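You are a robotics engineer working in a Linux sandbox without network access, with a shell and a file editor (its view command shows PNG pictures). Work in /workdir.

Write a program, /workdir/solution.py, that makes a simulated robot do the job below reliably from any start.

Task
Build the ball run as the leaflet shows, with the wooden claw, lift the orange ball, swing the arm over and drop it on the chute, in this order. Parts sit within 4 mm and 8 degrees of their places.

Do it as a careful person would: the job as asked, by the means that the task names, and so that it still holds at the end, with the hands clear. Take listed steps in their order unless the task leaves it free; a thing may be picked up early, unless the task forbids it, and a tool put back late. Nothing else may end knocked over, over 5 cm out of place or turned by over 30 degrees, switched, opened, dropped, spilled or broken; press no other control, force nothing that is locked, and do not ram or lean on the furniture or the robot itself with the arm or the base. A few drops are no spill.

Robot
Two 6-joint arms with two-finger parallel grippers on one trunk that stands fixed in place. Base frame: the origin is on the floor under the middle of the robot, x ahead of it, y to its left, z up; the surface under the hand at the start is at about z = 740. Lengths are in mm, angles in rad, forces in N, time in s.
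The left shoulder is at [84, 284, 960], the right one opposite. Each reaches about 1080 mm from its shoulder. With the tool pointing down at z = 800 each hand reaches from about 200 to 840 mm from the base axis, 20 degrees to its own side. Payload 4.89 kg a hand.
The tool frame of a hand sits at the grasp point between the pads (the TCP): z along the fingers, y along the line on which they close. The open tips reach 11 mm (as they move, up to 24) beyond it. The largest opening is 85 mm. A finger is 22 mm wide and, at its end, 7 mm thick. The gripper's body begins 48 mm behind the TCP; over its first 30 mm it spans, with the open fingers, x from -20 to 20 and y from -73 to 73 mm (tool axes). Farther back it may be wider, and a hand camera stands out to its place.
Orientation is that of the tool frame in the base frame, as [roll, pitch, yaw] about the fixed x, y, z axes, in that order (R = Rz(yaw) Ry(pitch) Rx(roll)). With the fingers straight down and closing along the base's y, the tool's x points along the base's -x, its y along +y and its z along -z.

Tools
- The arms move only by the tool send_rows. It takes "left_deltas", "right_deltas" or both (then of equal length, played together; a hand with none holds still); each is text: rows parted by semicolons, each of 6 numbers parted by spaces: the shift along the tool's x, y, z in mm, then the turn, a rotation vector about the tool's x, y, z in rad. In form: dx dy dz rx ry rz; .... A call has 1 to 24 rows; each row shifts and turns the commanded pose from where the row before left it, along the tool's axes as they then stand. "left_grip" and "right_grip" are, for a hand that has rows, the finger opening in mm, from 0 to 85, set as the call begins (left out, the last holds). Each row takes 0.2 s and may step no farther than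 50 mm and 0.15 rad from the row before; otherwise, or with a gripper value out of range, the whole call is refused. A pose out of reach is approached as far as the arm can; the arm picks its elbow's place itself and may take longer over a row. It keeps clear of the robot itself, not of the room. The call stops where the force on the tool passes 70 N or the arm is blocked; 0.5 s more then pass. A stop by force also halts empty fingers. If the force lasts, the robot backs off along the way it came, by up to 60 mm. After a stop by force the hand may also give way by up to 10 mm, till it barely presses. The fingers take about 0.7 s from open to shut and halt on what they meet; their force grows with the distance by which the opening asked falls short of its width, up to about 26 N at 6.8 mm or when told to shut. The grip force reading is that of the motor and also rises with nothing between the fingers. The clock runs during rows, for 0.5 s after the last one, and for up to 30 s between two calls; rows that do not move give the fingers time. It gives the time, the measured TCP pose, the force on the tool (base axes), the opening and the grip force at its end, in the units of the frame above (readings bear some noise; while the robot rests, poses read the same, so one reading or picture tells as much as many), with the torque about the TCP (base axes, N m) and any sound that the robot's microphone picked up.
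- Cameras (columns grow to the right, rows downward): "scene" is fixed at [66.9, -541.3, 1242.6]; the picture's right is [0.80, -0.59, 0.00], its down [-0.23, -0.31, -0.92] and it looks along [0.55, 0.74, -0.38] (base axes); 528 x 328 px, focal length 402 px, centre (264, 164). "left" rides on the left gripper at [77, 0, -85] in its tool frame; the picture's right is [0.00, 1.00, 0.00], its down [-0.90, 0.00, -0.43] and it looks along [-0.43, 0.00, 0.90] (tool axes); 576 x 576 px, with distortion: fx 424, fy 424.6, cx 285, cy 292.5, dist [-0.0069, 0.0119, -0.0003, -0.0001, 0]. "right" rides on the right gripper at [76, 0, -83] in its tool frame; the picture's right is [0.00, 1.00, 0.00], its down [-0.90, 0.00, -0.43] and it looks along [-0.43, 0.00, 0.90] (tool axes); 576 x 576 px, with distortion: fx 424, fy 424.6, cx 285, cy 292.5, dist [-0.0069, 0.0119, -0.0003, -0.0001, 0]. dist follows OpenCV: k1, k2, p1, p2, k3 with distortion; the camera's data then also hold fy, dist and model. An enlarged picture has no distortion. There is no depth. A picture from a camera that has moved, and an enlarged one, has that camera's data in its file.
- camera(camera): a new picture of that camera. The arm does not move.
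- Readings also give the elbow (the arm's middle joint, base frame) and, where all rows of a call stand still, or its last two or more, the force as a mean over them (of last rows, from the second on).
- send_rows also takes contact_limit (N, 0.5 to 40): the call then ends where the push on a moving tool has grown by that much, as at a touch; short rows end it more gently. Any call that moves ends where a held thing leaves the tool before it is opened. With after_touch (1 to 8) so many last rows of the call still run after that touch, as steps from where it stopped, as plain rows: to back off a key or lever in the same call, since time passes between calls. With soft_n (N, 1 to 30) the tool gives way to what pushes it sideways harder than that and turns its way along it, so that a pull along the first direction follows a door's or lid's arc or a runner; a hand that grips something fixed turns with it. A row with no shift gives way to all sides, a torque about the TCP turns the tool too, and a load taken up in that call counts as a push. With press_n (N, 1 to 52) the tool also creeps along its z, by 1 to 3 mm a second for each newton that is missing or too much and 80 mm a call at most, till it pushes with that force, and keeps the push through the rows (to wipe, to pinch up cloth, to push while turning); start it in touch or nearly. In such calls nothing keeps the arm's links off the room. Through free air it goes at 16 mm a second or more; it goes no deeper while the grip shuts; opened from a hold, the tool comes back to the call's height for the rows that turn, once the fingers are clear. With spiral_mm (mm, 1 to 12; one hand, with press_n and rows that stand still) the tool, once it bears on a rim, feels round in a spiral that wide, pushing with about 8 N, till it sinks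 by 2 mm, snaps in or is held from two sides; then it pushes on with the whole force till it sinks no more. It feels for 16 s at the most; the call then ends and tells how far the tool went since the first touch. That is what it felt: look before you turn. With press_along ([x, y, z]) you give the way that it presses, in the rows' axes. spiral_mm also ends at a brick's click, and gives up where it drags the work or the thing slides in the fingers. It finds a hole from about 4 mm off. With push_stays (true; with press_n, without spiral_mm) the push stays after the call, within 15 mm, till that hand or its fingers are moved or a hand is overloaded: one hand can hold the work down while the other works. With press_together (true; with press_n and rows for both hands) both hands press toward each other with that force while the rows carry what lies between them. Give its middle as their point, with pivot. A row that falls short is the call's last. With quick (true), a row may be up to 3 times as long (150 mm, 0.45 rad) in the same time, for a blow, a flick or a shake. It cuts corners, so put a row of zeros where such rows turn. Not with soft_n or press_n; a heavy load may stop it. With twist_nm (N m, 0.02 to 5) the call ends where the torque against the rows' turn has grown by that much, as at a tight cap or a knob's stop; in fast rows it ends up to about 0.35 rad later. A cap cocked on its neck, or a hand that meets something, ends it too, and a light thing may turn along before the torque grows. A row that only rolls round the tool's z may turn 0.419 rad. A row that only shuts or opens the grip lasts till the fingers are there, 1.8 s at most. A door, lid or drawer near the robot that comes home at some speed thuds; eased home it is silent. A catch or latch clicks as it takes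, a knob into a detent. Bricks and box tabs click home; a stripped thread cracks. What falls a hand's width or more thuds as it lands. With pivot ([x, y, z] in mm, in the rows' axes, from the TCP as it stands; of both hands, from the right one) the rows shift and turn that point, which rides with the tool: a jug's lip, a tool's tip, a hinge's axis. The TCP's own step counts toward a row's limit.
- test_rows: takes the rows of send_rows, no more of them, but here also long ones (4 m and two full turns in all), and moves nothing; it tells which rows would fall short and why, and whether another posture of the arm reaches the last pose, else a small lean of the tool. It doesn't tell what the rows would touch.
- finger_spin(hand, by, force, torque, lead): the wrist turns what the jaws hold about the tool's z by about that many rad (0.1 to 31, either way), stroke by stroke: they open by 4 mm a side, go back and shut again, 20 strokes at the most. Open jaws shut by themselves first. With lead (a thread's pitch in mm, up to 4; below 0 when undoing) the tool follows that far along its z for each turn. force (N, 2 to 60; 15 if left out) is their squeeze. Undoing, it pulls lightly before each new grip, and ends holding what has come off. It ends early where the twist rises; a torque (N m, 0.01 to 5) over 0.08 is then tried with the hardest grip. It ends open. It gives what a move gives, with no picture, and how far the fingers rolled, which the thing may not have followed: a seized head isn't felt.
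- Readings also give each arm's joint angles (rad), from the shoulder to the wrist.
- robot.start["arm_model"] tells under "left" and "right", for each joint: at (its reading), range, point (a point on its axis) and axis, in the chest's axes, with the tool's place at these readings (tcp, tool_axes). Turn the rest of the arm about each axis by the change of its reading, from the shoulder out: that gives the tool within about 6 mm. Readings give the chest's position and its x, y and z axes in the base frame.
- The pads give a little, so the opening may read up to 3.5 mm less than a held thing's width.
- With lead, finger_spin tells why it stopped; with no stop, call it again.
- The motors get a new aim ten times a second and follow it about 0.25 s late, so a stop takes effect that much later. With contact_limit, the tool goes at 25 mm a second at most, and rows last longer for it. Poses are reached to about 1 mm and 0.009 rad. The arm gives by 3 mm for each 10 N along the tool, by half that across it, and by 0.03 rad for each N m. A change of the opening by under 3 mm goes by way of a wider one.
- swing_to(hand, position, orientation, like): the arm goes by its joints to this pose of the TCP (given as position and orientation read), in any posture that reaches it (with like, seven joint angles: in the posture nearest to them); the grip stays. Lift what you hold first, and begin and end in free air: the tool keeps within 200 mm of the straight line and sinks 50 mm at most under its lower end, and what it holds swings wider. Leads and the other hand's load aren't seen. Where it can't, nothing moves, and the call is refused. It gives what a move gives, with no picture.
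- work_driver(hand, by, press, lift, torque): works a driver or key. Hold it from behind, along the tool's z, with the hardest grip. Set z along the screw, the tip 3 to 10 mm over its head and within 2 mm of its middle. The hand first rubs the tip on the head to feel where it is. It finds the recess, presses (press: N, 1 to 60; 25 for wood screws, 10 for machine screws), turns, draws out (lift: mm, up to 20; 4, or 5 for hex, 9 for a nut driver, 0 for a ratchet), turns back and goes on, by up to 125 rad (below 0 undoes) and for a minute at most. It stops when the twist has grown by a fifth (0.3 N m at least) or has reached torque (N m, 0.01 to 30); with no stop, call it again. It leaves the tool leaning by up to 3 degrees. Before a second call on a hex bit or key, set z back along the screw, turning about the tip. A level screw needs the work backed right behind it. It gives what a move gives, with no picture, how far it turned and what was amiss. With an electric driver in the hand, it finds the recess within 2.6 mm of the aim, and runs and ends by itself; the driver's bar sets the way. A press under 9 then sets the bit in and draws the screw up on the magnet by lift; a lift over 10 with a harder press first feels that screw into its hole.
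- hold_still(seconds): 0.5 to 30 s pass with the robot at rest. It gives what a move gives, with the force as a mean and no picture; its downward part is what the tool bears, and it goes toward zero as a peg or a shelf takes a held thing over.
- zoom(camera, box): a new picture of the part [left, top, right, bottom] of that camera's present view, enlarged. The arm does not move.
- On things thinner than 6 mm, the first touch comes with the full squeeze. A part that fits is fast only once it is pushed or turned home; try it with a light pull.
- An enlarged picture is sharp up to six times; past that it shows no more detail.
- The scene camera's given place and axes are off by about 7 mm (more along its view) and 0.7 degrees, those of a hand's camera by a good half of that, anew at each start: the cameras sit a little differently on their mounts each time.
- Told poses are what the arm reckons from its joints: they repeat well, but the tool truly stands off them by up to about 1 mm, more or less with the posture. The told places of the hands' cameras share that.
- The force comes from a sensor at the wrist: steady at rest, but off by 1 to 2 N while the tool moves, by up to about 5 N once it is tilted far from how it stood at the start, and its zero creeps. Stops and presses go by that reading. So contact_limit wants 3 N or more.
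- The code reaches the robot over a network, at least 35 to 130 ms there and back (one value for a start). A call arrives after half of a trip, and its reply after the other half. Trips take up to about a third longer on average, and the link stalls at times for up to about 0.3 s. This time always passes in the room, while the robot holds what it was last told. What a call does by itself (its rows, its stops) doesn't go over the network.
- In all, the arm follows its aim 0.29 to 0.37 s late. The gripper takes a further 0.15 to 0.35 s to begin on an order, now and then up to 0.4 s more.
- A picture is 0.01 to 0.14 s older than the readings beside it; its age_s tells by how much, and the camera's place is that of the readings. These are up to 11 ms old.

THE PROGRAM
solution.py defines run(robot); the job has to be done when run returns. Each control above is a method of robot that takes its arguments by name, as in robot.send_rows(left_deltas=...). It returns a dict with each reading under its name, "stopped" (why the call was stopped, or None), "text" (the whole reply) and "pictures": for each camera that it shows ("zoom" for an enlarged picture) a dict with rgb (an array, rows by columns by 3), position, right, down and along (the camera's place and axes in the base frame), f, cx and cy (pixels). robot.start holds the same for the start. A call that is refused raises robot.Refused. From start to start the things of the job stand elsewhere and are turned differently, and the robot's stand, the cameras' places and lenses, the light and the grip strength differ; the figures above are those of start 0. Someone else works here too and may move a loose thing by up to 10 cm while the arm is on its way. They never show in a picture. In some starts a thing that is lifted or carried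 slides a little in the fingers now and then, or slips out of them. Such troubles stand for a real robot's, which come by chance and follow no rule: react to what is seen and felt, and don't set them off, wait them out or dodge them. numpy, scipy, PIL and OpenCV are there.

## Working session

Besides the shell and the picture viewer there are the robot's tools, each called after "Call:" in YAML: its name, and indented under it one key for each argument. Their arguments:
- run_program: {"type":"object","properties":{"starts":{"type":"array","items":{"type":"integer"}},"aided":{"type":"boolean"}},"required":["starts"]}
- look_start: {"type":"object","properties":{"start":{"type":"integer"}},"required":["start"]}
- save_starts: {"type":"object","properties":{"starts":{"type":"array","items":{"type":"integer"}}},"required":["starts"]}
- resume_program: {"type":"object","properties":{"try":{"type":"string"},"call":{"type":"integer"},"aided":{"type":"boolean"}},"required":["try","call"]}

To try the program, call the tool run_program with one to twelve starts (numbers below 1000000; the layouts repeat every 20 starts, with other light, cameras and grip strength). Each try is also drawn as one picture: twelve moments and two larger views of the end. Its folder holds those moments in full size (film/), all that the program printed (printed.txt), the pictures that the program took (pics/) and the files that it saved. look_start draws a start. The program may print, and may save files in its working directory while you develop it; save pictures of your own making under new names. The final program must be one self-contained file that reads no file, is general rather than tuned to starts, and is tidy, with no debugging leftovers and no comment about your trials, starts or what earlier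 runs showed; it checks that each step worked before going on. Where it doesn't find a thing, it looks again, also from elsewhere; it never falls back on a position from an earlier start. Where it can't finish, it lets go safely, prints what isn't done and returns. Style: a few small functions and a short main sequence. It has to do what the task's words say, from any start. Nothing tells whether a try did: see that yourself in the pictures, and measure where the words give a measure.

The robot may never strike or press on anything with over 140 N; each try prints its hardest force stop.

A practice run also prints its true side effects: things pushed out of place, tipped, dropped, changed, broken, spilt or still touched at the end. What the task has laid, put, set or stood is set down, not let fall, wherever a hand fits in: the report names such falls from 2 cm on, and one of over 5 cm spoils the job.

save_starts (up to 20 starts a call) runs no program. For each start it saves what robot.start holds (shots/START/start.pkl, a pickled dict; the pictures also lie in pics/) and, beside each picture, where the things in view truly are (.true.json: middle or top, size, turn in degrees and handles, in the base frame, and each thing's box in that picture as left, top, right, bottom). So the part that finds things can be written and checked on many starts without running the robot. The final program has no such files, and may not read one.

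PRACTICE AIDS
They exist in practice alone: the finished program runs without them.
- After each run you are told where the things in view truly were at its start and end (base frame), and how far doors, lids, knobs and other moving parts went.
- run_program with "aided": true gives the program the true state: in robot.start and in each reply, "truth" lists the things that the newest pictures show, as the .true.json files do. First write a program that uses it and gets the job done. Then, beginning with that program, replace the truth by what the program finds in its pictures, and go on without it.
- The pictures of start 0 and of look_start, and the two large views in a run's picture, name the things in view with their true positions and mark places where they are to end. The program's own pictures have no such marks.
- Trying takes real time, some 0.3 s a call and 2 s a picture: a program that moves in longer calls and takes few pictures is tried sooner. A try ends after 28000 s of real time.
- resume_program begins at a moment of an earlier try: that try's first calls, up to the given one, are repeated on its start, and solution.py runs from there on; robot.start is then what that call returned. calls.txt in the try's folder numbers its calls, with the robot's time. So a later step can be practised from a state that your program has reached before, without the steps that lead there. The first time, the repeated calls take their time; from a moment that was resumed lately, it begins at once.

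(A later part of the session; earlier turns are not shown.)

```bash
cd /workdir && ls && wc -l work.py && cat work.py | sed -n 1,420p
```

```text
dev
pics
runs
shots
solution.py
start0
work.py
870 work.py
"""Builds the ball run of the leaflet, then drops the orange ball on its chute with the wooden claw.

Poses are 4x4 matrices, in mm and degrees. Once a hand has found the slots of the course plate, it works in
the deck's frame: the origin is on the deck under the crane's upright axis, x points away from the robot.
"""
from collections import namedtuple
from contextlib import suppress
from functools import cached_property
from itertools import permutations, product

import cv2
import numpy as np
from numpy.linalg import inv, norm
from scipy.optimize import least_squares
from scipy.spatial.transform import Rotation

RANDOM = np.random.default_rng(0)


class Trouble(Exception):
    """A step did not work."""


# ---------------------------------------------------------------- poses

def matrices(sixes):
    """The poses for rows of x, y, z, yaw, pitch and roll."""
    rows = np.reshape(sixes, (-1, 6))
    poses = np.tile(np.eye(4), (len(rows), 1, 1))
    poses[:, :3, :3] = Rotation.from_euler("ZYX", rows[:, 3:], degrees=True).as_matrix()
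    poses[:, :3, 3] = rows[:, :3]
    return poses.reshape(*np.shape(sixes)[:-1], 4, 4)


def pose(at=(0, 0, 0), yaw=0.0, pitch=0.0, roll=0.0):
    return matrices([*at, yaw, pitch, roll])


def angles(matrix):
    return Rotation.from_matrix(matrix[:3, :3]).as_euler("ZYX", degrees=True)


def apply(matrix, points):
    return np.asarray(points, float) @ matrix[:3, :3].T + matrix[:3, 3]


def gap(a, b):
    """The distance and the angle between two poses."""
    return norm(a[:3, 3] - b[:3, 3]), np.degrees(Rotation.from_matrix(a[:3, :3].T @ b[:3, :3]).magnitude())


def within(a, b, distance, angle):
    return bool(np.all(np.less(gap(a, b), (distance, angle))))


DOWN = np.diag([-1.0, 1.0, -1.0, 1.0])


def pointing(at, yaw=0.0, lean=0.0):
    """A tool pose: the camera faces along yaw, and the fingers lean that way from straight down."""
    return pose(at, yaw, -lean) @ DOWN


def raised(matrix, by):
    return pose((0, 0, by)) @ matrix


def backed(tool, by):
    return tool @ pose((0, 0, -by))


def line(start, goal, step):
    """The tool poses of an eased straight way that never winds the wrist past half a turn."""
    first, last = (np.r_[tool[:3, 3], angles(tool @ DOWN)] for tool in (start, goal))
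    length = max(norm((last - first)[:3]) / step, np.abs(last - first)[3:].sum() / 8)
    shares = (1 - np.cos(np.linspace(0, np.pi, int(length * np.pi / 2) + 2)[1:, None])) / 2
    return matrices(first + (last - first) * shares) @ DOWN


# ---------------------------------------------------------------- the kit

TABLE_IN_BASE = 740.0
TABLE, PLATE = -14.0, 9.0
SLOTS = np.array([(0, y, PLATE) for y in (-165, -235, -305, -436)])
RACK = np.array([(-155, y, 0) for y in (-435, -490, -380, -545)])
FIXTURES = [  # ranges in x, y and z
    ((-900, 900), (-1500, 900), (-200, TABLE)), ((-235, 85), (-600, 200), (-200, 0)),  # table, deck
    ((-55, 55), (-450, -130), (-20, PLATE)), ((-33, 33), (-408, -342), (-20, 14)),  # plate, disc
    ((-62, 62), (-457, -410), (-20, 6)), ((-62, 62), (-170, -123), (-20, 6)),  # the plate's fence
    *(((-180, -130), (y - 11.5, y + 11.5), (-20, 14)) for y in RACK[:, 1]),
    *(((-200, -110), (y - 3, y + 3), (-20, 6)) for y in (-190, -260)),  # rests for the chute
    ((-55, 55), (-55, 55), (-20, 18)), ((-30, 30), (-25, 25), (0, 125)),  # foot and post of the crane
    ((-190, -150), (-20, 20), (0, 70)), ((105, 300), (-430, 70), (-20, 270)),  # ball on its tee, leaflet
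    ((55, 330), (-675, -385), (276, 296)), ((85, 330), (-650, -420), (296, 420)),  # shelves and what is on them
    ((55, 330), (70, 360), (276, 296)), ((85, 330), (100, 340), (296, 420))]
RIDGE, GROOVE, CURVE = (1, 2, 0), (2, 2, 0), (1, 1, 0)

# The tool's pose on the part, the width held, the opening to come with, and how much farther to feel for the ground.
Grasp = namedtuple("Grasp", "tool width opening feel cost")


def prism(outline, length, place, smooth=False):
    """Samples of the edges of an outline, given anticlockwise, drawn out along z.

    Each holds its point, its direction, its two faces' normals, and how many of these face a camera that sees it.
    """
    up = np.array([0, 0, length / 2])
    corners = np.insert(np.array(outline, float), 2, 0, axis=1)
    normals = np.cross(np.roll(corners, -1, axis=0) - corners, up)
    samples = []
    for a, b, before, side in zip(corners, np.roll(corners, -1, axis=0), np.roll(normals, 1, axis=0), normals):
        kind = CURVE if smooth else RIDGE if np.cross(before, side)[2] > 0 else GROOVE
        for start, end, *faces in [(a + up, b + up, side, up, RIDGE), (a - up, b - up, side, -up, RIDGE),
                                   (a - up, a + up, side, before, kind)]:
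            count = int(norm(end - start) / 3 + 0.7)
            samples += [(start + (end - start) * (k + 0.5) / count, (end - start) / norm(end - start), *faces)
                        for k in range(count)]
    samples = np.array(samples)
    samples[:, :4] = samples[:, :4] @ place[:3, :3].T
    samples[:, 0] += place[:3, 3]
    return samples


def circle(radius, corners=32):
    turns = (np.arange(corners) + 0.5) * 2 * np.pi / corners
    return radius * np.c_[np.cos(turns), np.sin(turns)]


def mirrored(half):
    return [*half, *((-x, y) for x, y in half[::-1])]


class Part:
    """A part of the run, with its frame in its middle."""

    turns = (0,)  # the yaws at which it is the same
    rounding = 0

    def __init__(self, name, place, edges):
        self.name, self.place, self.edges = name, place, RANDOM.permutation(np.concatenate(edges))
        self.points = self.edges[:, 0]
        self.half = np.abs(self.points).max(axis=0)
        spread = (self.points ** 2).mean(axis=0)
        self.play = np.r_[1, 1, 1, np.degrees((spread.sum() - spread[::-1]) ** -0.5)]  # what moves its edges by 1 mm

    def twins(self, at):
        return [at @ pose(yaw=turn) for turn in self.turns]


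class Board(Part):
    """A trestle or the backstop: a 6 mm board with a tab at its foot."""

    turns = (0, 180)
    rests = [pose(), pose(roll=90), pose((0, 0, 12), roll=90), pose(roll=65), pose(roll=115), pose(roll=30)]
    lookalikes = [pose(), pose(roll=180)]
    depth = 8.5

    def __init__(self, name, slot, height, notch):
        self.top = height / 2 - notch
        self.width = 64 if notch else 56
        side = [(30, 8.5), (33.8, height), (28.8, height), (25.8, height - 3), (25.8, height - notch)] if notch else \
            [(26, 8.5), (28, 10.5), (28, height - 2), (26, height)]
        edges = [prism(mirrored([(13, 0), (15, 2), (15, 8.5), *side]), 6, pose((0, 0, -height / 2), roll=90))]
        if notch:
            edges.append(prism(circle(13, 8)[::-1], 6, pose((0, 0, -1.8), roll=90)))
        super().__init__(name, pose(slot + (0, 0, height / 2 - self.depth)), edges)

    def grasps(self):
        for yaw, lean in product((0, 180), (22, 8, 36, 50, -10, -30, -50)):
            yield Grasp(pose(yaw=yaw) @ pointing((-3, 0, self.top - 3), 0, lean), 6, 20, 0, abs(lean - 22) / 10)
        for yaw, tilt, z, spare in product((0, 180), np.radians((20, 32, 45)), (8, 22, -8), (14, 8)):
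            by_edges = (0, 2.3 - 18 * np.cos(tilt) - 11 * np.sin(tilt), z)
            for side in (-1, 1):
                tool = pose(yaw=yaw) @ pointing(by_edges, 90 * side, (90 - np.degrees(tilt)) * side)
                yield Grasp(tool, self.width, self.width + spare, 8, 4 + 8 * tilt + abs(z - 8) / 20 - spare / 6)


class Roll(Part):
    turns = range(0, 360, 15)
    rests = [pose()]
    lookalikes = [pose()]
    rounding = 48
    depth = 5

    def __init__(self):
        tape, core = (prism(outline, 48, pose(), smooth=True) for outline in (circle(48.1), circle(39.6)[::-1]))
        super().__init__("tape roll", pose((0, -375, PLATE + 24)), [tape, core[core[:, 0, 2] == 24]])
        self.play[3] = 0

    def grasps(self):
        for yaw, side, lean in product(self.turns, (-43, 43), (0, 15)):
            yield Grasp(pose(yaw=yaw) @ pointing((-lean / 6, side, 18), 0, lean), 11, 32, 0, lean / 5)


class Chute(Part):
    """Its x points to the open end."""

    rests = [pose(), pose((0, 0, -12), pitch=14), pose((0, 0, -12), pitch=-14), pose((0, 0, -14))]
    lookalikes = [pose(), pose(yaw=180)]
    depth = 12

    def __init__(self):
        channel = prism(mirrored([(25, -25), (25, 0), (22, 0), (22, -22)]), 200, pose((0, 0, 16.5), 90, 0, 90))
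        end_wall = prism(mirrored([(25, -25), (25, 0)]), 3, pose((-98.5, 0, 16.5), 90, 0, 90))
        place = pose((0, -245, 99.8), -90, 8.13) @ pose((0, 0, -16.5))
        super().__init__("chute", place, [channel[channel[:, 0, 0] > -97], end_wall])

    def grasps(self):
        for x, side, yaw, lean in product((22, 32, -45, 84), (-23.5, 23.5), (0, 180), (0, -12, 12, -25, 25)):
            yield Grasp(pointing((x, side, 22.5), yaw, lean), 3, 20, 0, abs(x - 22) / 25 + abs(lean) / 25)


PARTS = [Board("tall trestle", SLOTS[0], 97.5, 12), Board("middle trestle", SLOTS[1], 87.5, 12),
         Board("short trestle", SLOTS[2], 77.5, 12), Roll(), Board("backstop", SLOTS[3], 98.5, 0), Chute()]

BOOM_OUTLINE = [(-8, -7.4), (8, 7.4), (-44, 64.7), (-56, 64.7), (-118.5, -4), (-117, -16.5), (-103, -20), (-50, 38.6)]
BOOM = Part("boom", None, [prism(BOOM_OUTLINE, 18, pose(roll=90)), prism(circle(8, 16), 25, pose((-50, 0, 78.5)), True)])
LEVER = Part("red handle", None, [prism(circle(6.5, 16), 33, pose((0, -39, -11.5)), True)])
BOOM_BOXES = [((-120, 10), (-9, 9), (-20, 40)), ((-80, -20), (-9, 9), (40, 92)),
              ((-186, -100), (-45, 45), (-62, -26)), ((-135, -107), (-59, -42), (-35, 5))]
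BALL_IN_BOOM = (-170, 0, -50)


class Crane(namedtuple("Crane", "swing lift claw")):
    """The angles of the wooden arm, and how its two handles are held."""

    def boom(self):
        return pose((0, 0, 100), self.swing, self.lift)

    def lever(self):
        return self.boom() @ pose((-128, -13, 0), self.claw)

    def blue(self):
        return backed(self.boom() @ pointing((-50, 0, 81), -20, 45), 17)

    def red(self):
        return backed(self.lever() @ pointing((0, -39, -8), -56, 40), 14)


# ---------------------------------------------------------------- pictures

CAMERA = np.array([[0, -0.9026, -0.4305, 77], [1, 0, 0, 0], [0, -0.4305, 0.9026, -84], [0, 0, 0, 1]])
DIRECTIONS = 12


class View:
    """A picture without distortion, with the pose of its camera."""

    def __init__(self, picture, hand):
        self.rgb = np.asarray(picture["rgb"], np.uint8)
        self.focal, self.centre = picture["f"], np.array([picture["cx"], picture["cy"]])
        self.told = pose(picture["position"])
        self.told[:3, :3] = np.column_stack([picture[axis] for axis in ("right", "down", "along")])
        self.camera = inv(hand.frame) @ self.told @ hand.mount

    def project(self, points):
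        local = apply(inv(self.camera), points)
        return local[..., :2] / np.maximum(local[..., 2:], 1) * self.focal + self.centre

    def on_level(self, pixels, z):
        """Where the pixels' rays meet the level z."""
        rays = np.insert((pixels - self.centre) / self.focal, 2, 1, axis=-1) @ self.camera[:3, :3].T
        return self.camera[:3, 3] + rays * (z - self.camera[2, 3]) / np.minimum(rays[..., 2:], -0.01)

    @cached_property
    def edges(self):
        """Thin edges, from 0 to 1 by their contrast, in one layer for each of the DIRECTIONS."""
        image = cv2.GaussianBlur(np.sqrt(self.rgb + np.float32(8)), (0, 0), 1.0) @ np.float32([0.4, 0.4, 0.2])
        du, dv = (cv2.Sobel(image, -1, *order) for order in ((1, 0), (0, 1)))
        ridge = cv2.Canny(np.int16(du * 100), np.int16(dv * 100), 30, 52, L2gradient=True) > 0
        du, dv = du[ridge], dv[ridge]
        turns = np.arctan2(du, -dv) - np.arange(DIRECTIONS)[:, None] * np.pi / DIRECTIONS
        layers = np.zeros((DIRECTIONS, *image.shape), np.float32)
        layers[:, ridge] = np.cos(turns) ** 20 * np.tanh(np.hypot(du, dv) / 0.7)
        return layers

    def nearness(self, blur):
        """For each direction, how much nearer each pixel is to such an edge than its surroundings are."""
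        near = [np.minimum(cv2.GaussianBlur(layer, (0, 0), blur) * blur * 2.5, 1.1) for layer in self.edges]
        return np.array([layer - cv2.blur(layer, (int(blur * 6) * 2 + 1,) * 2) for layer in near])


def dark_slots(view):
    """The middles of all dark marks that have a slot's size at the plate's level."""
    grey = cv2.GaussianBlur(view.rgb.mean(axis=2).astype(np.float32), (0, 0), 0.6) + 1
    shade = grey / cv2.morphologyEx(grey, cv2.MORPH_CLOSE, np.ones((25, 25)))
    mask = cv2.resize(shade, None, fx=4, fy=4, interpolation=cv2.INTER_CUBIC) < 0.6
    middles = []
    for contour in cv2.findContours(mask.astype(np.uint8), cv2.RETR_LIST, cv2.CHAIN_APPROX_SIMPLE)[0]:
        outline = view.on_level((contour[:, 0] - 1.5) / 4, PLATE)[:, :2].astype(np.float32)
        width, length = sorted(cv2.minAreaRect(outline)[1])
        moments = cv2.moments(cv2.convexHull(outline))
        if 4.5 < width < 10 and 26 < length < 37 and cv2.contourArea(outline) > 0.6 * width * length:
            middles.append((moments["m10"] / moments["m00"], moments["m01"] / moments["m00"], PLATE))
    return np.reshape(middles, (-1, 3))


def deck_in(view):
    """The deck's pose in the view's frame, or None unless all four slots show."""
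    marks = dark_slots(view)
    for first, last in permutations(marks, 2):
        along = first - last
        deck = pose(first, np.degrees(np.arctan2(-along[0], along[1]))) @ pose(-SLOTS[0])
        misses = norm(apply(deck, SLOTS)[:, None] - marks, axis=2).min(axis=1)
        if abs(norm(along) - norm(SLOTS[0] - SLOTS[3])) < 14 and misses[:3].max() < 8:
            return deck
    return None


# ---------------------------------------------------------------- matching parts to pictures

Match = namedtuple("Match", "support pose")


def support(edges, poses, view, nearness):
    """For each pose, the share of the edges that the view bears out."""
    local = np.float32(inv(view.camera) @ poses)
    turn, shift = local[:, :3, :3], local[:, :3, 3:]
    point, direction, *faces, kind = np.float32(edges).transpose(1, 2, 0)
    (x, y, z), (dx, dy, dz) = (turn @ point + shift).swapaxes(0, 1), (turn @ direction).swapaxes(0, 1)
    eye = -(turn * shift).sum(axis=1)
    facing = sum(eye @ normal > (point * normal).sum(axis=0) for normal in faces)
    u, v = x / np.maximum(z, 1), y / np.maximum(z, 1)
    du, dv = dx - u * dz, dy - v * dz
    layer = np.int32(np.arctan2(dv, du) * (DIRECTIONS / np.pi) + DIRECTIONS + 0.5) % DIRECTIONS
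    column, row = (np.int32(w * view.focal + float(centre + 0.5)) for w, centre in zip((u, v), view.centre))
    inside = (np.minimum(column, row) >= 0) & (np.maximum(column, row) < len(view.rgb))
    weight = np.sqrt(du * du + dv * dv) * ((facing >= kind[0]) & (facing <= kind[1]))
    borne = nearness[layer, row * inside, column * inside] * inside
    return (borne * weight).sum(axis=1) / (weight.sum(axis=1) + 1)


def scorer(part, views, near, blur, doubt=lambda spots: 0):
    """A function that rates poses of the part, forgiving misses of about blur. The worst view counts most."""
    edges = part.edges[:int(100 + 250 / blur)]
    fields = [view.nearness(max(blur * view.focal / norm(view.camera[:3, 3] - near), 1.0)) for view in views]

    def score(poses):
        chunks = np.array_split(poses.reshape(-1, 4, 4), poses.size // 16000 + 1)
        shares = [np.concatenate([support(edges, chunk, *pair) for chunk in chunks]) for pair in zip(views, fields)]
        overall = (np.mean(shares, axis=0) + 2 * np.min(shares, axis=0)) / 3
        return overall.reshape(poses.shape[:-2]) - doubt(poses[..., :3, 3])
    return score


def climb(part, views, poses, doubt):
    """Lets each pose climb to where the views bear it out, ever more sharply, and gives the best."""
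    for blur in (4, 2.5, 1.5, 0.9, 0.5):
        score = scorer(part, views, poses[0, :3, 3], blur, doubt)
        for spread in (1.5, 1.2, 1, 0.8, 0.6, 0.5):
            steps = RANDOM.normal(0, blur * spread, (len(poses), 48, 6)) * part.play
            best = np.argsort(-score(poses[:, None] @ matrices(steps)))[:, :5, None]
            poses = poses @ matrices(np.take_along_axis(steps, best, axis=1).mean(axis=1))
        poses = poses[np.argsort(-score(poses))[:len(poses) // 2 + 6]]
    return Match(float(score(poses[0])), poses[0])


def refine(part, views, guesses, doubt):
    scatter = matrices(RANDOM.normal(0, 1, (16, 6)) * np.r_[part.half / 8, 4, 4, 4] * np.minimum(part.play, 1))
    return climb(part, views, np.concatenate([guess @ scatter for guess in guesses]), doubt)


def search(part, views, near, rests, doubt):
    """Tries the part all round a point, in each of the ways that it may rest."""
    steps = np.arange(-220, 221, 9)
    spots = matrices([(near[0] + x, near[1] + y, 0, 0, 0, 0) for x, y in product(steps, steps) if near[0] + x < 100])
    score, found = scorer(part, views, near, 5, doubt), []
    for rest, yaw in product(rests, range(0, 360, 12)):
        poses = spots @ pose((0, 0, 3 - (part.points @ rest[2, :3]).min()), yaw) @ rest
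        shares = score(poses).reshape(-1, len(steps))
        peaks = np.ravel(shares == cv2.dilate(shares, np.ones((3, 3))))
        found += zip(shares.ravel()[peaks], poses[peaks])
    return climb(part, views, np.array([at for _, at in sorted(found, key=lambda pair: -pair[0])[:240]]), doubt)


# ---------------------------------------------------------------- hands

WRIST_RADII = (62, 72, 82)


def gripper_balls(opening):
    """Balls (x, y, z, radius) that stand for the gripper and its camera."""
    pad = opening / 2
    tip = np.sqrt(57 ** 2 - (pad - 5.5) ** 2) - 32.5
    finger = [(x, pad + 3.5, tip - z, 4) for x, z in product((-7.5, 0, 7.5), (4, 11, 19, 27))]
    finger += [(0, pad + 6, tip - 36, 11), (0, pad + 17, tip - 52, 16), (0, pad / 2 + 34, -52, 19),
               (0, 50, -76, 22), (0, 18, -68, 20)]
    body = [(0, 0, -112, 42), (77, 0, -95, 27), (45, 0, -115, 25), (-50, 0, -115, 27), (0, 0, -175, 48)]
    return np.array([*finger, *(np.multiply(finger, (1, -1, 1, 1))), *body])


class Hand:
    """One arm with its camera. Both hands share the dict that holds the robot's newest reply."""

    def __init__(self, robot, name, reply):
        self.robot, self.name, self.reply = robot, name, reply
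        self.side = 1 if name == "left" else -1
        self.lens = robot.start["pictures"][name]
        self.shoulder = np.add(robot.start["chest position"], robot.start["arm_model"][name]["point"][0])
        self.frame = pose((0, 0, TABLE_IN_BASE - TABLE))
        self.mount = np.eye(4)

    def read(self, what):
        return self.reply[f"{self.name}_{what}"]

    @property
    def tool(self):
        return inv(self.frame) @ pose(self.read("position"), *np.degrees(self.read("orientation"))[::-1])

    def wrist(self, tools):
        """For each tool pose, the places of the wrist's three joints, from the hand to the forearm."""
        last = tools[..., :3, 3] - 242 * tools[..., :3, 2]
        x, y, _ = np.moveaxis(last - apply(inv(self.frame), self.shoulder), -1, 0)
        heading = np.arctan2(y, x) + self.side * np.arcsin(133 / np.maximum(np.hypot(x, y), 133))
        across = np.stack([-np.sin(heading), np.cos(heading), 0 * heading], axis=-1)
        link = np.cross(tools[..., :3, 2], across)
        middle = last - 100 * link / norm(link, axis=-1, keepdims=True)
        return last, middle, middle + self.side * 133 * across

    def strain(self, tools):
```

```bash
cd /workdir && cat work.py | sed -n 420,900p; cat dev/log.py dev/t3.py dev/ed.py
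```

```text
    def strain(self, tools):
        """How awkward each tool pose is for this arm; infinite where it is out of reach."""
        last, middle, first = self.wrist(tools)
        reach = norm(first - apply(inv(self.frame), self.shoulder), axis=-1)
        straight = np.abs(((first - middle) / 133 * tools[..., :3, 2]).sum(axis=-1))
        twist = np.maximum(((last - middle) / 100 * tools[..., :3, 0]).sum(axis=-1), tools[..., 0, 0])
        possible = (reach > 200) & (reach < 805) & (straight < 0.93) & (twist < 0.9) & (tools[..., 2, 2] < -0.25)
        return np.where(possible, 3 * (1 + tools[..., 2, 2]) + (1 + twist) ** 2 / 2, np.inf)

    def rows(self, poses):
        steps = [inv(a) @ b for a, b in zip([self.tool, *poses], poses)]
        rows = [np.r_[step[:3, 3], Rotation.from_matrix(step[:3, :3]).as_rotvec()] for step in steps]
        return {f"{self.name}_deltas": "; ".join(" ".join(f"{value:.5f}" for value in row) for row in rows)}

    def follow(self, poses, grip=None, **options):
        """Moves through the poses. Tells whether a touch that was asked for ended the move."""
        fingers = {} if grip is None else {f"{self.name}_grip": grip}
        for first in range(0, len(poses), 24):
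            self.reply.update(self.robot.send_rows(**self.rows(poses[first:first + 24]), **fingers, **options))
            if self.reply["stopped"] and not options:
                raise Trouble(f"the {self.name} hand {self.reply['stopped']}")
            if self.reply["stopped"]:
                return True
        return False

    def go(self, goal, grip=None, step=45):
        self.follow(line(self.tool, goal, step), grip)
        if not within(self.tool, goal, 10, 4):
            raise Trouble(f"the {self.name} hand fell short")

    def settle(self, goal):
        """Goes to the goal and takes out what the joints' friction leaves over."""
        self.go(goal, step=20)
        for _ in range(3):
            if not within(self.tool, goal, 0.6, 0.4):
                self.follow([goal] * 2)

    def touch(self, goal, force=5.0, step=5):
        """Goes slowly toward the goal. Tells whether it met something on the way."""
        return self.follow(line(self.tool, goal, step), contact_limit=force)

    def grip(self, opening):
        self.follow([self.tool] * 3, opening)

    def release(self, opening):
        self.grip(opening)
        self.go(backed(self.tool, 80), step=25)

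    def holds(self, width):
        return self.read("opening") > 1 and abs(self.read("opening") - width) < 4.5

    def look(self, at=None, size=None):
        """The hand camera's whole view, or the enlarged part that spans size round a point."""
        self.reply.update(self.robot.hold_still(seconds=0.5))
        side = len(self.lens["rgb"])
        middle, half = np.full(2, side / 2), side / 2
        if size is not None:
            local = apply(inv(self.tool @ CAMERA @ self.mount), at)
            scale = self.lens["f"] / max(local[2], 1)
            half = np.clip(size / 2 * scale, side / 12, half)
            middle = np.clip(local[:2] * scale + (self.lens["cx"], self.lens["cy"]), half, side - half)
        box = [int(edge) for edge in (*middle - half, *middle + half)]
        return View(self.robot.zoom(camera=self.name, box=box)["pictures"]["zoom"], self)

    def vantage(self, at, swing=0):
        """The tool pose, high up and on this hand's own side, from which it watches a point."""
        offset, y_range = ((-170, 294, 0), (-200, 330)) if self.side > 0 else ((-260, -218, 0), (-680, -120))
        x, y, _ = at + apply(pose(yaw=swing), offset)
        eye = np.array([np.clip(x, -360, -170), np.clip(y, *y_range), 390])
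        x, y, z = at - eye
        lean = np.degrees(np.arctan2(np.hypot(x, y), -z)) - 21
        return pointing(eye, np.degrees(np.arctan2(y, x)), lean) @ pose(-CAMERA[:3, 3])


# ---------------------------------------------------------------- finding the deck

REST = {"left": pointing((-230, 190, 330), -20, 10), "right": pointing((-280, -560, 300), 20, 15)}
PLATE_VIEWS = {
    "right": [pointing((-120, -290, 260)), pointing((-90, -240, 250), -45, 8),
              pointing((-190, -290, 180), 0, 32), pointing((-90, -380, 240), 70, 12)],
    "left": [pointing((-190, -150, 260), -30), pointing((-70, -130, 280), -85, 15),
             pointing((-190, -200, 210), -35, 35), pointing((-220, -330, 220), 25, 25)]}


def find_deck(left, right):
    """Sweeps the table with the right camera until the plate's slots show, and takes the deck's frame."""
    left.go(pointing((450, 430, 360)))
    for x, y in product((480, 360, 580), (-130, -330, 60)):
        right.go(pointing((x, y, 380), 0, 22))
        deck = deck_in(right.look())
        if deck is not None:
            left.frame = right.frame = right.frame @ deck
            return
    raise Trouble("the course plate is not to be seen")


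def calibrate(hand):
    """Fits the deck's frame, and how the camera sits on the hand, to the slots as seen from several sides."""
    sightings = []
    for tool in PLATE_VIEWS[hand.name]:
        hand.go(tool)
        view = hand.look(SLOTS.mean(axis=0), 380)
        sightings += [(view, slot, view.project(mark)) for slot, mark in product(SLOTS, dark_slots(view))
                      if norm(slot - mark) < 30]

    def misses(fit):
        for view, _, _ in sightings:
            view.camera = inv(hand.frame @ pose(fit[6:9], fit[9])) @ view.told @ matrices(fit[:6])
        pixels = [view.project(slot) - pixel for view, slot, pixel in sightings]
        return np.r_[np.ravel(pixels), fit[:3] / 15, fit[3:6] / 1.5, fit[8] / 6]

    rough = least_squares(misses, np.zeros(10), loss="soft_l1")
    fit = least_squares(misses, rough.x, loss="cauchy", f_scale=0.6)
    if len(sightings) < 10 or np.median(np.abs(fit.fun)) > 1:
        raise Trouble(f"the {hand.name} camera does not see the slots clearly")
    hand.frame, hand.mount = hand.frame @ pose(fit.x[6:9], fit.x[9]), matrices(fit.x[:6])
    note("calib", hand.name, len(sightings), np.median(np.abs(fit.fun)), fit.x[:6], six(hand.frame)[:4])


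# ---------------------------------------------------------------- the bench

class Bench:
    """The two hands, and how the parts and the crane were last seen."""

    def __init__(self, robot):
        reply = dict(robot.start)
        self.hands = self.left, self.right = Hand(robot, "left", reply), Hand(robot, "right", reply)
        self.seen = {}
        self.crane = Crane(0, 35, 0)

    def distance(self, points, without=None):
        """How far each point is from the nearest fixture or part."""
        ranges = [(np.eye(4), box) for box in FIXTURES] + [(self.crane.boom(), box) for box in BOOM_BOXES]
        boxes = [(frame, np.mean(box, axis=1), np.ptp(box, axis=1) / 2, 0) for frame, box in ranges]
        boxes += [(at, 0, part.half, part.rounding) for part, at in self.seen.items() if part is not without]
        least = np.inf
        for frame, middle, half, rounding in boxes:
            x, y, z = (np.abs(apply(inv(frame), points.reshape(-1, 3)) - middle) - half + (rounding, rounding, 0)).T
            flat = np.hypot(x.clip(0), y.clip(0)) + np.maximum(x, y).clip(None, 0) - rounding
            least = np.minimum(least, np.hypot(flat.clip(0), z.clip(0)) + np.maximum(flat, z).clip(None, 0))
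        return least.reshape(points.shape[:-1])

    def clearance(self, hand, tools, balls, without=None):
        """For each tool pose, how much room the wrist and the balls that ride with the tool have."""
        riders = (tools[..., :3, :3] @ balls[:, :3].T + tools[..., :3, 3:]).swapaxes(-1, -2)
        centres = np.concatenate([riders, np.stack(hand.wrist(tools), axis=-2)], axis=-2)
        return (self.distance(centres, without) - np.r_[balls[:, 3], WRIST_RADII]).min(axis=-1)

    def travel(self, hand, goal, grip=None, load=None):
        """Takes the easiest clear way to the goal."""
        start, balls = hand.tool, gripper_balls(grip or hand.read("opening"))
        if load:
            balls = np.r_[balls, np.insert(apply(inv(start) @ self.seen[load], load.points[:150]), 3, 5, axis=1)]
        ends = np.array([start, goal])
        tight = self.clearance(hand, ends, balls, load) - 3
        for way in sorted([ends, *ways(start, goal)], key=effort):
            poses = np.concatenate([line(*leg, 15) for leg in zip(way, way[1:])])
            needed = (tight + 0.15 * norm(poses[:, None, :3, 3] - ends[:, :3, 3], axis=-1)).min(axis=1)
            clear = self.clearance(hand, poses, balls, load) > np.minimum(needed, 8 if load else 25)
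            if clear.all() and np.isfinite(hand.strain(poses[1:])).all():
                for stop in way[1:]:
                    if not within(hand.tool, stop, 3, 1):
                        hand.go(stop, grip, 30 if load else 45)
                return
        raise Trouble(f"the {hand.name} hand has no clear way")

    def face(self, hand, at, swing=0):
        if not within(hand.tool, hand.vantage(at, swing), 40, 8):
            self.travel(hand, hand.vantage(at, swing), 85)

    def watch(self, at, size=None, swing=0):
        """Both hands look at a point. The one that moves outward goes first."""
        for hand in sorted(self.hands, key=lambda hand: hand.side * (hand.tool - hand.vantage(at, swing))[1, 3]):
            self.face(hand, at, swing)
        return [hand.look(at, size) for hand in self.hands]

    def taken(self, spots):
        """Tells which spots hold a part that has been seen."""
        return sum(norm(spots - at[:3, 3], axis=-1) < 18 for at in self.seen.values())


def ways(start, goal):
    """Ways that go up, then across or along a lane, then down."""
    for rise, lane in product(range(0, 220, 20), (None, -75, -320)):
        over = [raised(tool, max(start[2, 3], goal[2, 3]) + rise - tool[2, 3]) for tool in (start, goal)]
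        aside = [] if lane is None else [pose((lane - tool[0, 3], 0, 0)) @ tool for tool in over]
        yield [start, over[0], *aside, over[1], goal]


def effort(way):
    """The length of a way, in which height counts threefold."""
    return norm(np.diff(np.array(way)[:, :3, 3], axis=0) * (1, 1, 3), axis=1).sum()


# ---------------------------------------------------------------- building

CLEARLY_SEEN, PARTLY_SEEN = 0.26, 0.15
SEARCH_SPOTS = np.array([(-170, -220, 20), (-170, 110, 20), (-130, -470, 20)])
STAGING_SPOTS = [(-310, -130, TABLE), (-310, -240, TABLE), (-310, -40, TABLE), (-360, -160, TABLE), (-150, -120, 0)]


def inspect(bench, part, guess, swing=0):
    """Looks closely at where the part may be. Tells whether it is there, and notes just where."""
    views = bench.watch(guess[:3, 3], 2 * norm(part.half) + 50, swing)
    match = refine(part, views, guess @ part.lookalikes, bench.taken)
    note("inspect", part.name, views[0].index, match.support, six(match.pose), true(part.name))
    if match.support > CLEARLY_SEEN:
        bench.seen[part] = match.pose
    return match.support > CLEARLY_SEEN


def glance(bench, part):
    """Matches the part near where it should be, with the hands staying where they are."""
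    at = bench.seen[part]
    views = [hand.look(at[:3, 3], 2 * norm(part.half) + 50) for hand in bench.hands]
    match = refine(part, views, [at], lambda spots: np.tanh(norm(spots - at[:3, 3], axis=-1) / 6) ** 2 / 25)
    note(" glance", views[0].index, match.support, six(match.pose), "was", six(at), true(part.name))
    return match


def locate(bench, part):
    """Finds the part: where it was last seen, else round there, else anywhere, looking from several sides."""
    last = bench.seen.pop(part, None)
    if last is not None and inspect(bench, part, last):
        return
    spots = SEARCH_SPOTS if last is None else [np.r_[last[:2, 3], 20], *SEARCH_SPOTS]
    for swing, spot in product((0, 30, -30), spots):
        rests = part.rests + [matrices(RANDOM.uniform(-180, 180, 6) * (0, 0, 0, 0, 0.5, 1)) for _ in range(abs(swing) // 3)]
        match = search(part, bench.watch(spot, None, swing), spot, rests, bench.taken)
        note("search", part.name, spot, match.support, six(match.pose))
        if match.support > PARTLY_SEEN and inspect(bench, part, match.pose, swing):
            return
    raise Trouble(f"the {part.name} is not to be seen")


def handling_cost(bench, hand, part, grasp, places):
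    """For each place of the part, what it costs to hold it there, to come and to leave."""
    tools = np.array(places) @ grasp.tool
    around = np.array([tools, raised(tools, 25), *(backed(tools, by) for by in (20, 45, 70, 130))])
    room = bench.clearance(hand, around, gripper_balls(grasp.opening), part).min(axis=0)
    return np.where(room > 1, hand.strain(around).max(axis=0) + (8 - room).clip(0) / 3, np.inf)


def plan(bench, part):
    """The best hand, grasp and destination: the part's place, or else a spot from where it can be taken anew."""
    at, options = bench.seen[part], []
    staging = [pose((x, y, z + part.half[2]), yaw) for (x, y, z), yaw in product(STAGING_SPOTS, range(0, 360, 45))]
    direct = [(grasp, handling_cost(bench, bench.right, part, grasp, part.twins(part.place))) for grasp in part.grasps()]
    direct = [(grasp, costs) for grasp, costs in direct if np.isfinite(costs.min())]
    if at[1, 3] < 45:
        options = [(grasp.cost + costs.min() + handling_cost(bench, bench.right, part, grasp, [at])[0],
                    bench.right, grasp, part.twins(part.place)[costs.argmin()]) for grasp, costs in direct]
    if not any(np.isfinite(option[0]) for option in options):
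        hand = bench.left if at[1, 3] > -60 else bench.right
        onward = np.min([grasp.cost + costs.min() + handling_cost(bench, bench.right, part, grasp, staging)
                         for grasp, costs in direct] or [np.full(len(staging), np.inf)], axis=0)
        onward += np.linspace(0, 1, len(staging))
        outlines = np.array([apply(raised(spot, 12), part.points[:150]) for spot in staging])
        onward[bench.distance(outlines, part).min(axis=1) < 10] = np.inf
        for grasp in part.grasps():
            costs = handling_cost(bench, hand, part, grasp, [at, *staging])
            costs = grasp.cost + costs[0] + costs[1:] + onward
            options.append((costs.min(), hand, grasp, staging[costs.argmin()]))
    cost, *choice = min(options, key=lambda option: option[0])
    if not np.isfinite(cost):
        raise Trouble(f"no grasp fits the {part.name}")
    note("plan", cost, choice[0].name, six(at @ choice[1].tool @ DOWN), "->", six(choice[2] @ choice[1].tool @ DOWN))
    return choice


def pick(bench, hand, part, grasp):
    """Takes the part, if a last look shows it still there, and lifts it free."""
    at = bench.seen[part]
    hand.go(backed(at @ grasp.tool, 45), step=30)
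    match = glance(bench, part)
    if match.support < PARTLY_SEEN or not within(match.pose, at, 5, 6):
        raise Trouble(f"the {part.name} has been moved")
    tool = at @ grasp.tool
    if hand.touch(backed(tool, -grasp.feel), 4):
        if not within(hand.tool, tool, 5 + grasp.feel, 5):
            raise Trouble(f"the fingers met something on their way to the {part.name}")
        hand.go(backed(hand.tool, 3.5))
    hand.grip(0)
    note(" grip", hand.read("opening"), true(part.name))
    if not hand.holds(grasp.width):
        raise Trouble(f"the fingers missed the {part.name}")
    hold = inv(hand.tool) @ at
    hand.go(raised(hand.tool, 25), step=12)
    bench.seen[part] = hand.tool @ hold


def lower(hand, part, tool, fitting):
    """Sets the held part down. Where it has to fit in and bears too early, it feels round for the way."""
    hand.settle(raised(tool, part.depth + 4))
    hand.touch(raised(tool, -12), 4, 2)
    note(" touch", six(inv(tool @ DOWN) @ hand.tool @ DOWN), true(part.name))
    if fitting and hand.tool[2, 3] > tool[2, 3] + 2.5:
        hand.follow([hand.tool] * 3, press_n=6, spiral_mm=4, press_along=list(-hand.tool[2, :3]))
        note(" spiral", hand.tool[:3, 3] - tool[:3, 3], true(part.name))


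def carry(bench, hand, other, part, goal):
    """Brings the held part over the goal, and looks how it hangs. Gives the tool pose that sets it down."""
    hold, width = inv(hand.tool) @ bench.seen[part], hand.read("opening")
    try:
        bench.face(other, max(bench.seen[part][:3, 3], goal[:3, 3], key=lambda spot: other.side * spot[1]))
        bench.travel(hand, raised(goal @ inv(hold), part.depth + 18), load=part)
        bench.face(other, goal[:3, 3])
    finally:
        bench.seen[part] = hand.tool @ hold
    if not hand.holds(width):
        raise Trouble(f"the {part.name} slipped out")
    match = glance(bench, part)
    return goal @ inv(match.pose if match.support > PARTLY_SEEN else bench.seen[part]) @ hand.tool


def shift(bench, part):
    """Moves the part to its place or to a staging spot. After trouble, it puts back what it still holds."""
    hand, grasp, goal = plan(bench, part)
    other = bench.right if hand is bench.left else bench.left
    origin = bench.seen[part] @ grasp.tool
    bench.face(other, bench.seen[part][:3, 3])
    bench.travel(hand, backed(origin, 130), grasp.opening)
    try:
        pick(bench, hand, part, grasp)
        lower(hand, part, carry(bench, hand, other, part, goal), fitting=gap(goal, part.place)[0] < 1)
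        bench.seen[part] = goal
    except Trouble:
        hand.touch(hand.tool)
        if hand.read("opening") > 1 and hand.holds(grasp.width):
            with suppress(Trouble):
                bench.travel(hand, raised(origin, 25), load=part)
            hand.touch(raised(hand.tool, -150), 4)
        raise
    finally:
        hand.release(grasp.opening)


def fit(bench, part):
    """Works on the part until it is seen to sit in its place."""
    for _ in range(9):
        locate(bench, part)
        if any(within(bench.seen[part], place, 3.3, 6) for place in part.twins(part.place)):
            return
        try:
            shift(bench, part)
        except Trouble as trouble:
            note("TROUBLE", trouble, true(part.name))
    raise Trouble(f"the {part.name} would not go into its place")


def survey(bench):
    """Finds the deck, tunes both cameras on it and finds the parts that lie about."""
    find_deck(*bench.hands)
    for hand, other in permutations(bench.hands[::-1]):
        other.go(REST[other.name])
        calibrate(hand)
    boards = [part for part in PARTS if isinstance(part, Board)]
    bench.seen = {part: raised(pose(spot), part.half[2]) for part, spot in zip(boards, RACK)}
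    for part in PARTS[::-1]:
        if part not in boards:
            locate(bench, part)


# ---------------------------------------------------------------- working the crane

def orange_area(views, at, radius):
    """How many square mm of the ball's colour the best view shows round a point."""
    areas = []
    for view in views:
        red, green, blue = cv2.GaussianBlur(np.float32(view.rgb), (0, 0), 1.5).transpose(2, 0, 1)
        rows, columns = np.nonzero((red > 70) & (green < 0.5 * red) & (green - blue > 0.15 * (red - blue)))
        scale = view.focal / norm(view.camera[:3, 3] - at)
        areas.append(np.sum(norm(np.c_[columns, rows] - view.project(at), axis=1) < radius * scale) / scale ** 2)
    note(" orange", at, np.array(areas))
    return max(areas)


def read_crane(bench):
    """Measures the crane's angles. Gives the views."""
    middle = np.array([-60, -60, 130])
    bench.face(bench.right, middle - (0, 110, 0))
    bench.face(bench.left, middle)
    views = [hand.look(middle, 340) for hand in bench.hands]

    def best(part, frame, states, blur):
        shares = scorer(part, views, middle, blur)(np.array([frame(state) for state in states]))
        return states[shares.argmax()], shares.max()

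    state, _ = best(BOOM, Crane.boom, [Crane(*pair, 0) for pair in product(range(0, 91, 2), range(0, 37, 2))], 2)
    offsets = product(np.arange(-2.5, 2.6, 0.25), repeat=2)
    state, share = best(BOOM, Crane.boom, [Crane(state.swing + a, state.lift + b, 0) for a, b in offsets], 0.6)
    bench.crane, _ = best(LEVER, Crane.lever, [state._replace(claw=claw) for claw in np.arange(-2, 25, 0.5)], 1)
    note("crane", views[0].index, bench.crane, share, _, true("turret", "boom", "wooden claw", "orange ball"))
    if share < PARTLY_SEEN:
        raise Trouble("the crane is not to be made out")
    return views


def move_handle(bench, goal):
    """Takes the red handle to work the claw, or else the blue one, and leads it along its arc."""
    hand, start = bench.left, bench.crane
    handle, width = (Crane.red, 13) if goal.claw != start.claw else (Crane.blue, 16)
    hand.go(backed(handle(start), 90), 36)
    hand.go(backed(handle(start), 28), step=25)
    try:
        if not hand.touch(handle(start)):
            hand.grip(0)
        if hand.holds(width):
            steps = int(np.abs(np.subtract(goal, start)).max() / 3) + 3
            hand.follow([handle(Crane(*state)) for state in np.linspace(start, goal, steps)], contact_limit=15)
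        note(" handle", hand.read("opening"), hand.read("contact_force"), hand.read("wrist_torque"), true("turret", "boom", "wooden claw", "orange ball"))
    finally:
        hand.release(36)


def set_crane(bench, joint, angle, tolerance, lag=0.0):
    """Works one joint of the crane until it is seen to stand at the angle. Gives the last views."""
    for _ in range(4):
        beyond = angle + lag * np.sign(angle - getattr(bench.crane, joint))
        with suppress(Trouble):
            move_handle(bench, bench.crane._replace(**{joint: beyond}))
        views = read_crane(bench)
        if abs(getattr(bench.crane, joint) - angle) <= tolerance:
            return views
    raise Trouble(f"the crane's {joint} would not go to {angle} degrees")


def expect_ball(views, at, radius, where):
    if orange_area(views, at, radius) < 60:
        raise Trouble(f"the ball is not {where}")


def lift_ball(bench):
    expect_ball(read_crane(bench), apply(Crane(0, 0, 0).boom(), BALL_IN_BOOM), 14, "on its tee")
    set_crane(bench, "claw", 21, 3)
    set_crane(bench, "lift", 0, 1.3)
    set_crane(bench, "claw", 0, 3)
    views = set_crane(bench, "lift", 31.5, 1.5)
    expect_ball(views, apply(bench.crane.boom(), BALL_IN_BOOM), 18, "in the claw")


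def swing_over(bench):
    views = set_crane(bench, "swing", 90, 1.5, lag=4.5)
    expect_ball(views, apply(bench.crane.boom(), BALL_IN_BOOM), 18, "in the claw")


def drop_ball(bench):
    set_crane(bench, "claw", 21, 4)
    cup = PARTS[3].place[:3, 3] + (0, 0, 10)
    expect_ball(bench.watch(cup, 160), cup, 40, "in the tape roll at the run's end")

import pickle, sys, time
np.set_printoptions(precision=2, suppress=True, linewidth=220)
LOG = []
ORIGIN = []
NOTES = open('notes.txt', 'w')
HANDS = {}
def note(*a):
    t = max([h.reply["time"] for h in HANDS.values()] + [0])
    print("%.0f" % t, *[round(float(x), 2) if isinstance(x, (float, np.floating)) else x for x in a], file=NOTES, flush=True)
def six(T): return np.r_[T[:3, 3], angles(T)].round(1)
def truths():
    r = max((h.reply for h in HANDS.values()), key=lambda r: r["time"])
    return {t["name"]: t for t in r.get("truth", [])}
def true(*names):
    T = truths()
    if not T: return ""
    o = ORIGIN[0]
    return "TRUE " + " ".join(str(t["now"]) if "now" in t else "%s y%d t%d" % ((t["centre"] - o).astype(int), t["yaw"], t["tilt"]) for n in names for k, t in T.items() if n in k)
_init, _look, _follow = Hand.__init__, Hand.look, Hand.follow
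def init(s, robot, name, reply): _init(s, robot, name, reply); HANDS[name] = s; reply.pop("arm_model", 0); ORIGIN.extend(np.array(t["centre"]) + (170, 0, -50) for t in reply.get("truth", []) if t["name"] == "orange ball")
def look(s, *a, **k):
    v = _look(s, *a, **k); f = sys._getframe(1); tag = []
    while f and f.f_code.co_name != "run": tag.append(f.f_code.co_name); f = f.f_back
    LOG.append(dict(tag="/".join(tag[::-1]), hand=s.name, time=s.reply["time"], focal=v.focal, centre=v.centre, told=v.told, camera=v.camera,
        tools={n: h.tool for n, h in HANDS.items()}, openings={n: h.read("opening") for n, h in HANDS.items()}, frame=s.frame, mount=s.mount, truth=truths()))
    v.index = len(LOG) - 1
    return v
def follow(s, poses, grip=None, **o):
    try: return _follow(s, poses, grip, **o)
    finally:
        ex = {k: s.reply.pop(k) for k in list(s.reply) if not k.startswith(("left", "right", "chest", "stopped")) and k not in ("text", "time", "truth", "pictures") and "so far" not in k}
        if s.reply["stopped"] or ex: note("  .", s.name, s.tool[:3, 3].round(1), s.read("opening"), (s.reply["stopped"] or "").split(": ", 1)[-1][:60], ex or "")
Hand.__init__, Hand.look, Hand.follow = init, look, follow
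def save():
    pickle.dump(dict(log=LOG, origin=ORIGIN, cal={n: (h.frame, h.mount) for n, h in HANDS.items()}), open("log.pkl", "wb"))
def run(robot):
    try:
        bench = Bench(robot); survey(bench)
        for part in PARTS: fit(bench, part)
        lift_ball(bench); swing_over(bench); drop_ball(bench); note("DONE")
    except Trouble as e: note("GAVE UP", e); print(e)
    finally: save()
class E:
    def __init__(s,f='/workdir/work.py'): s.f=f; s.s=open(f).read()
    def r(s,a,b):
        assert s.s.count(a)==1,(s.s.count(a),a); s.s=s.s.replace(a,b)
    def between(s,a,z,b):
        assert s.s.count(a)==1,(s.s.count(a),a); i=s.s.index(a); j=s.s.index(z,i+len(a)) if z else len(s.s); s.s=s.s[:i]+b+s.s[j:]
    def save(s): open(s.f,'w').write(s.s)
```

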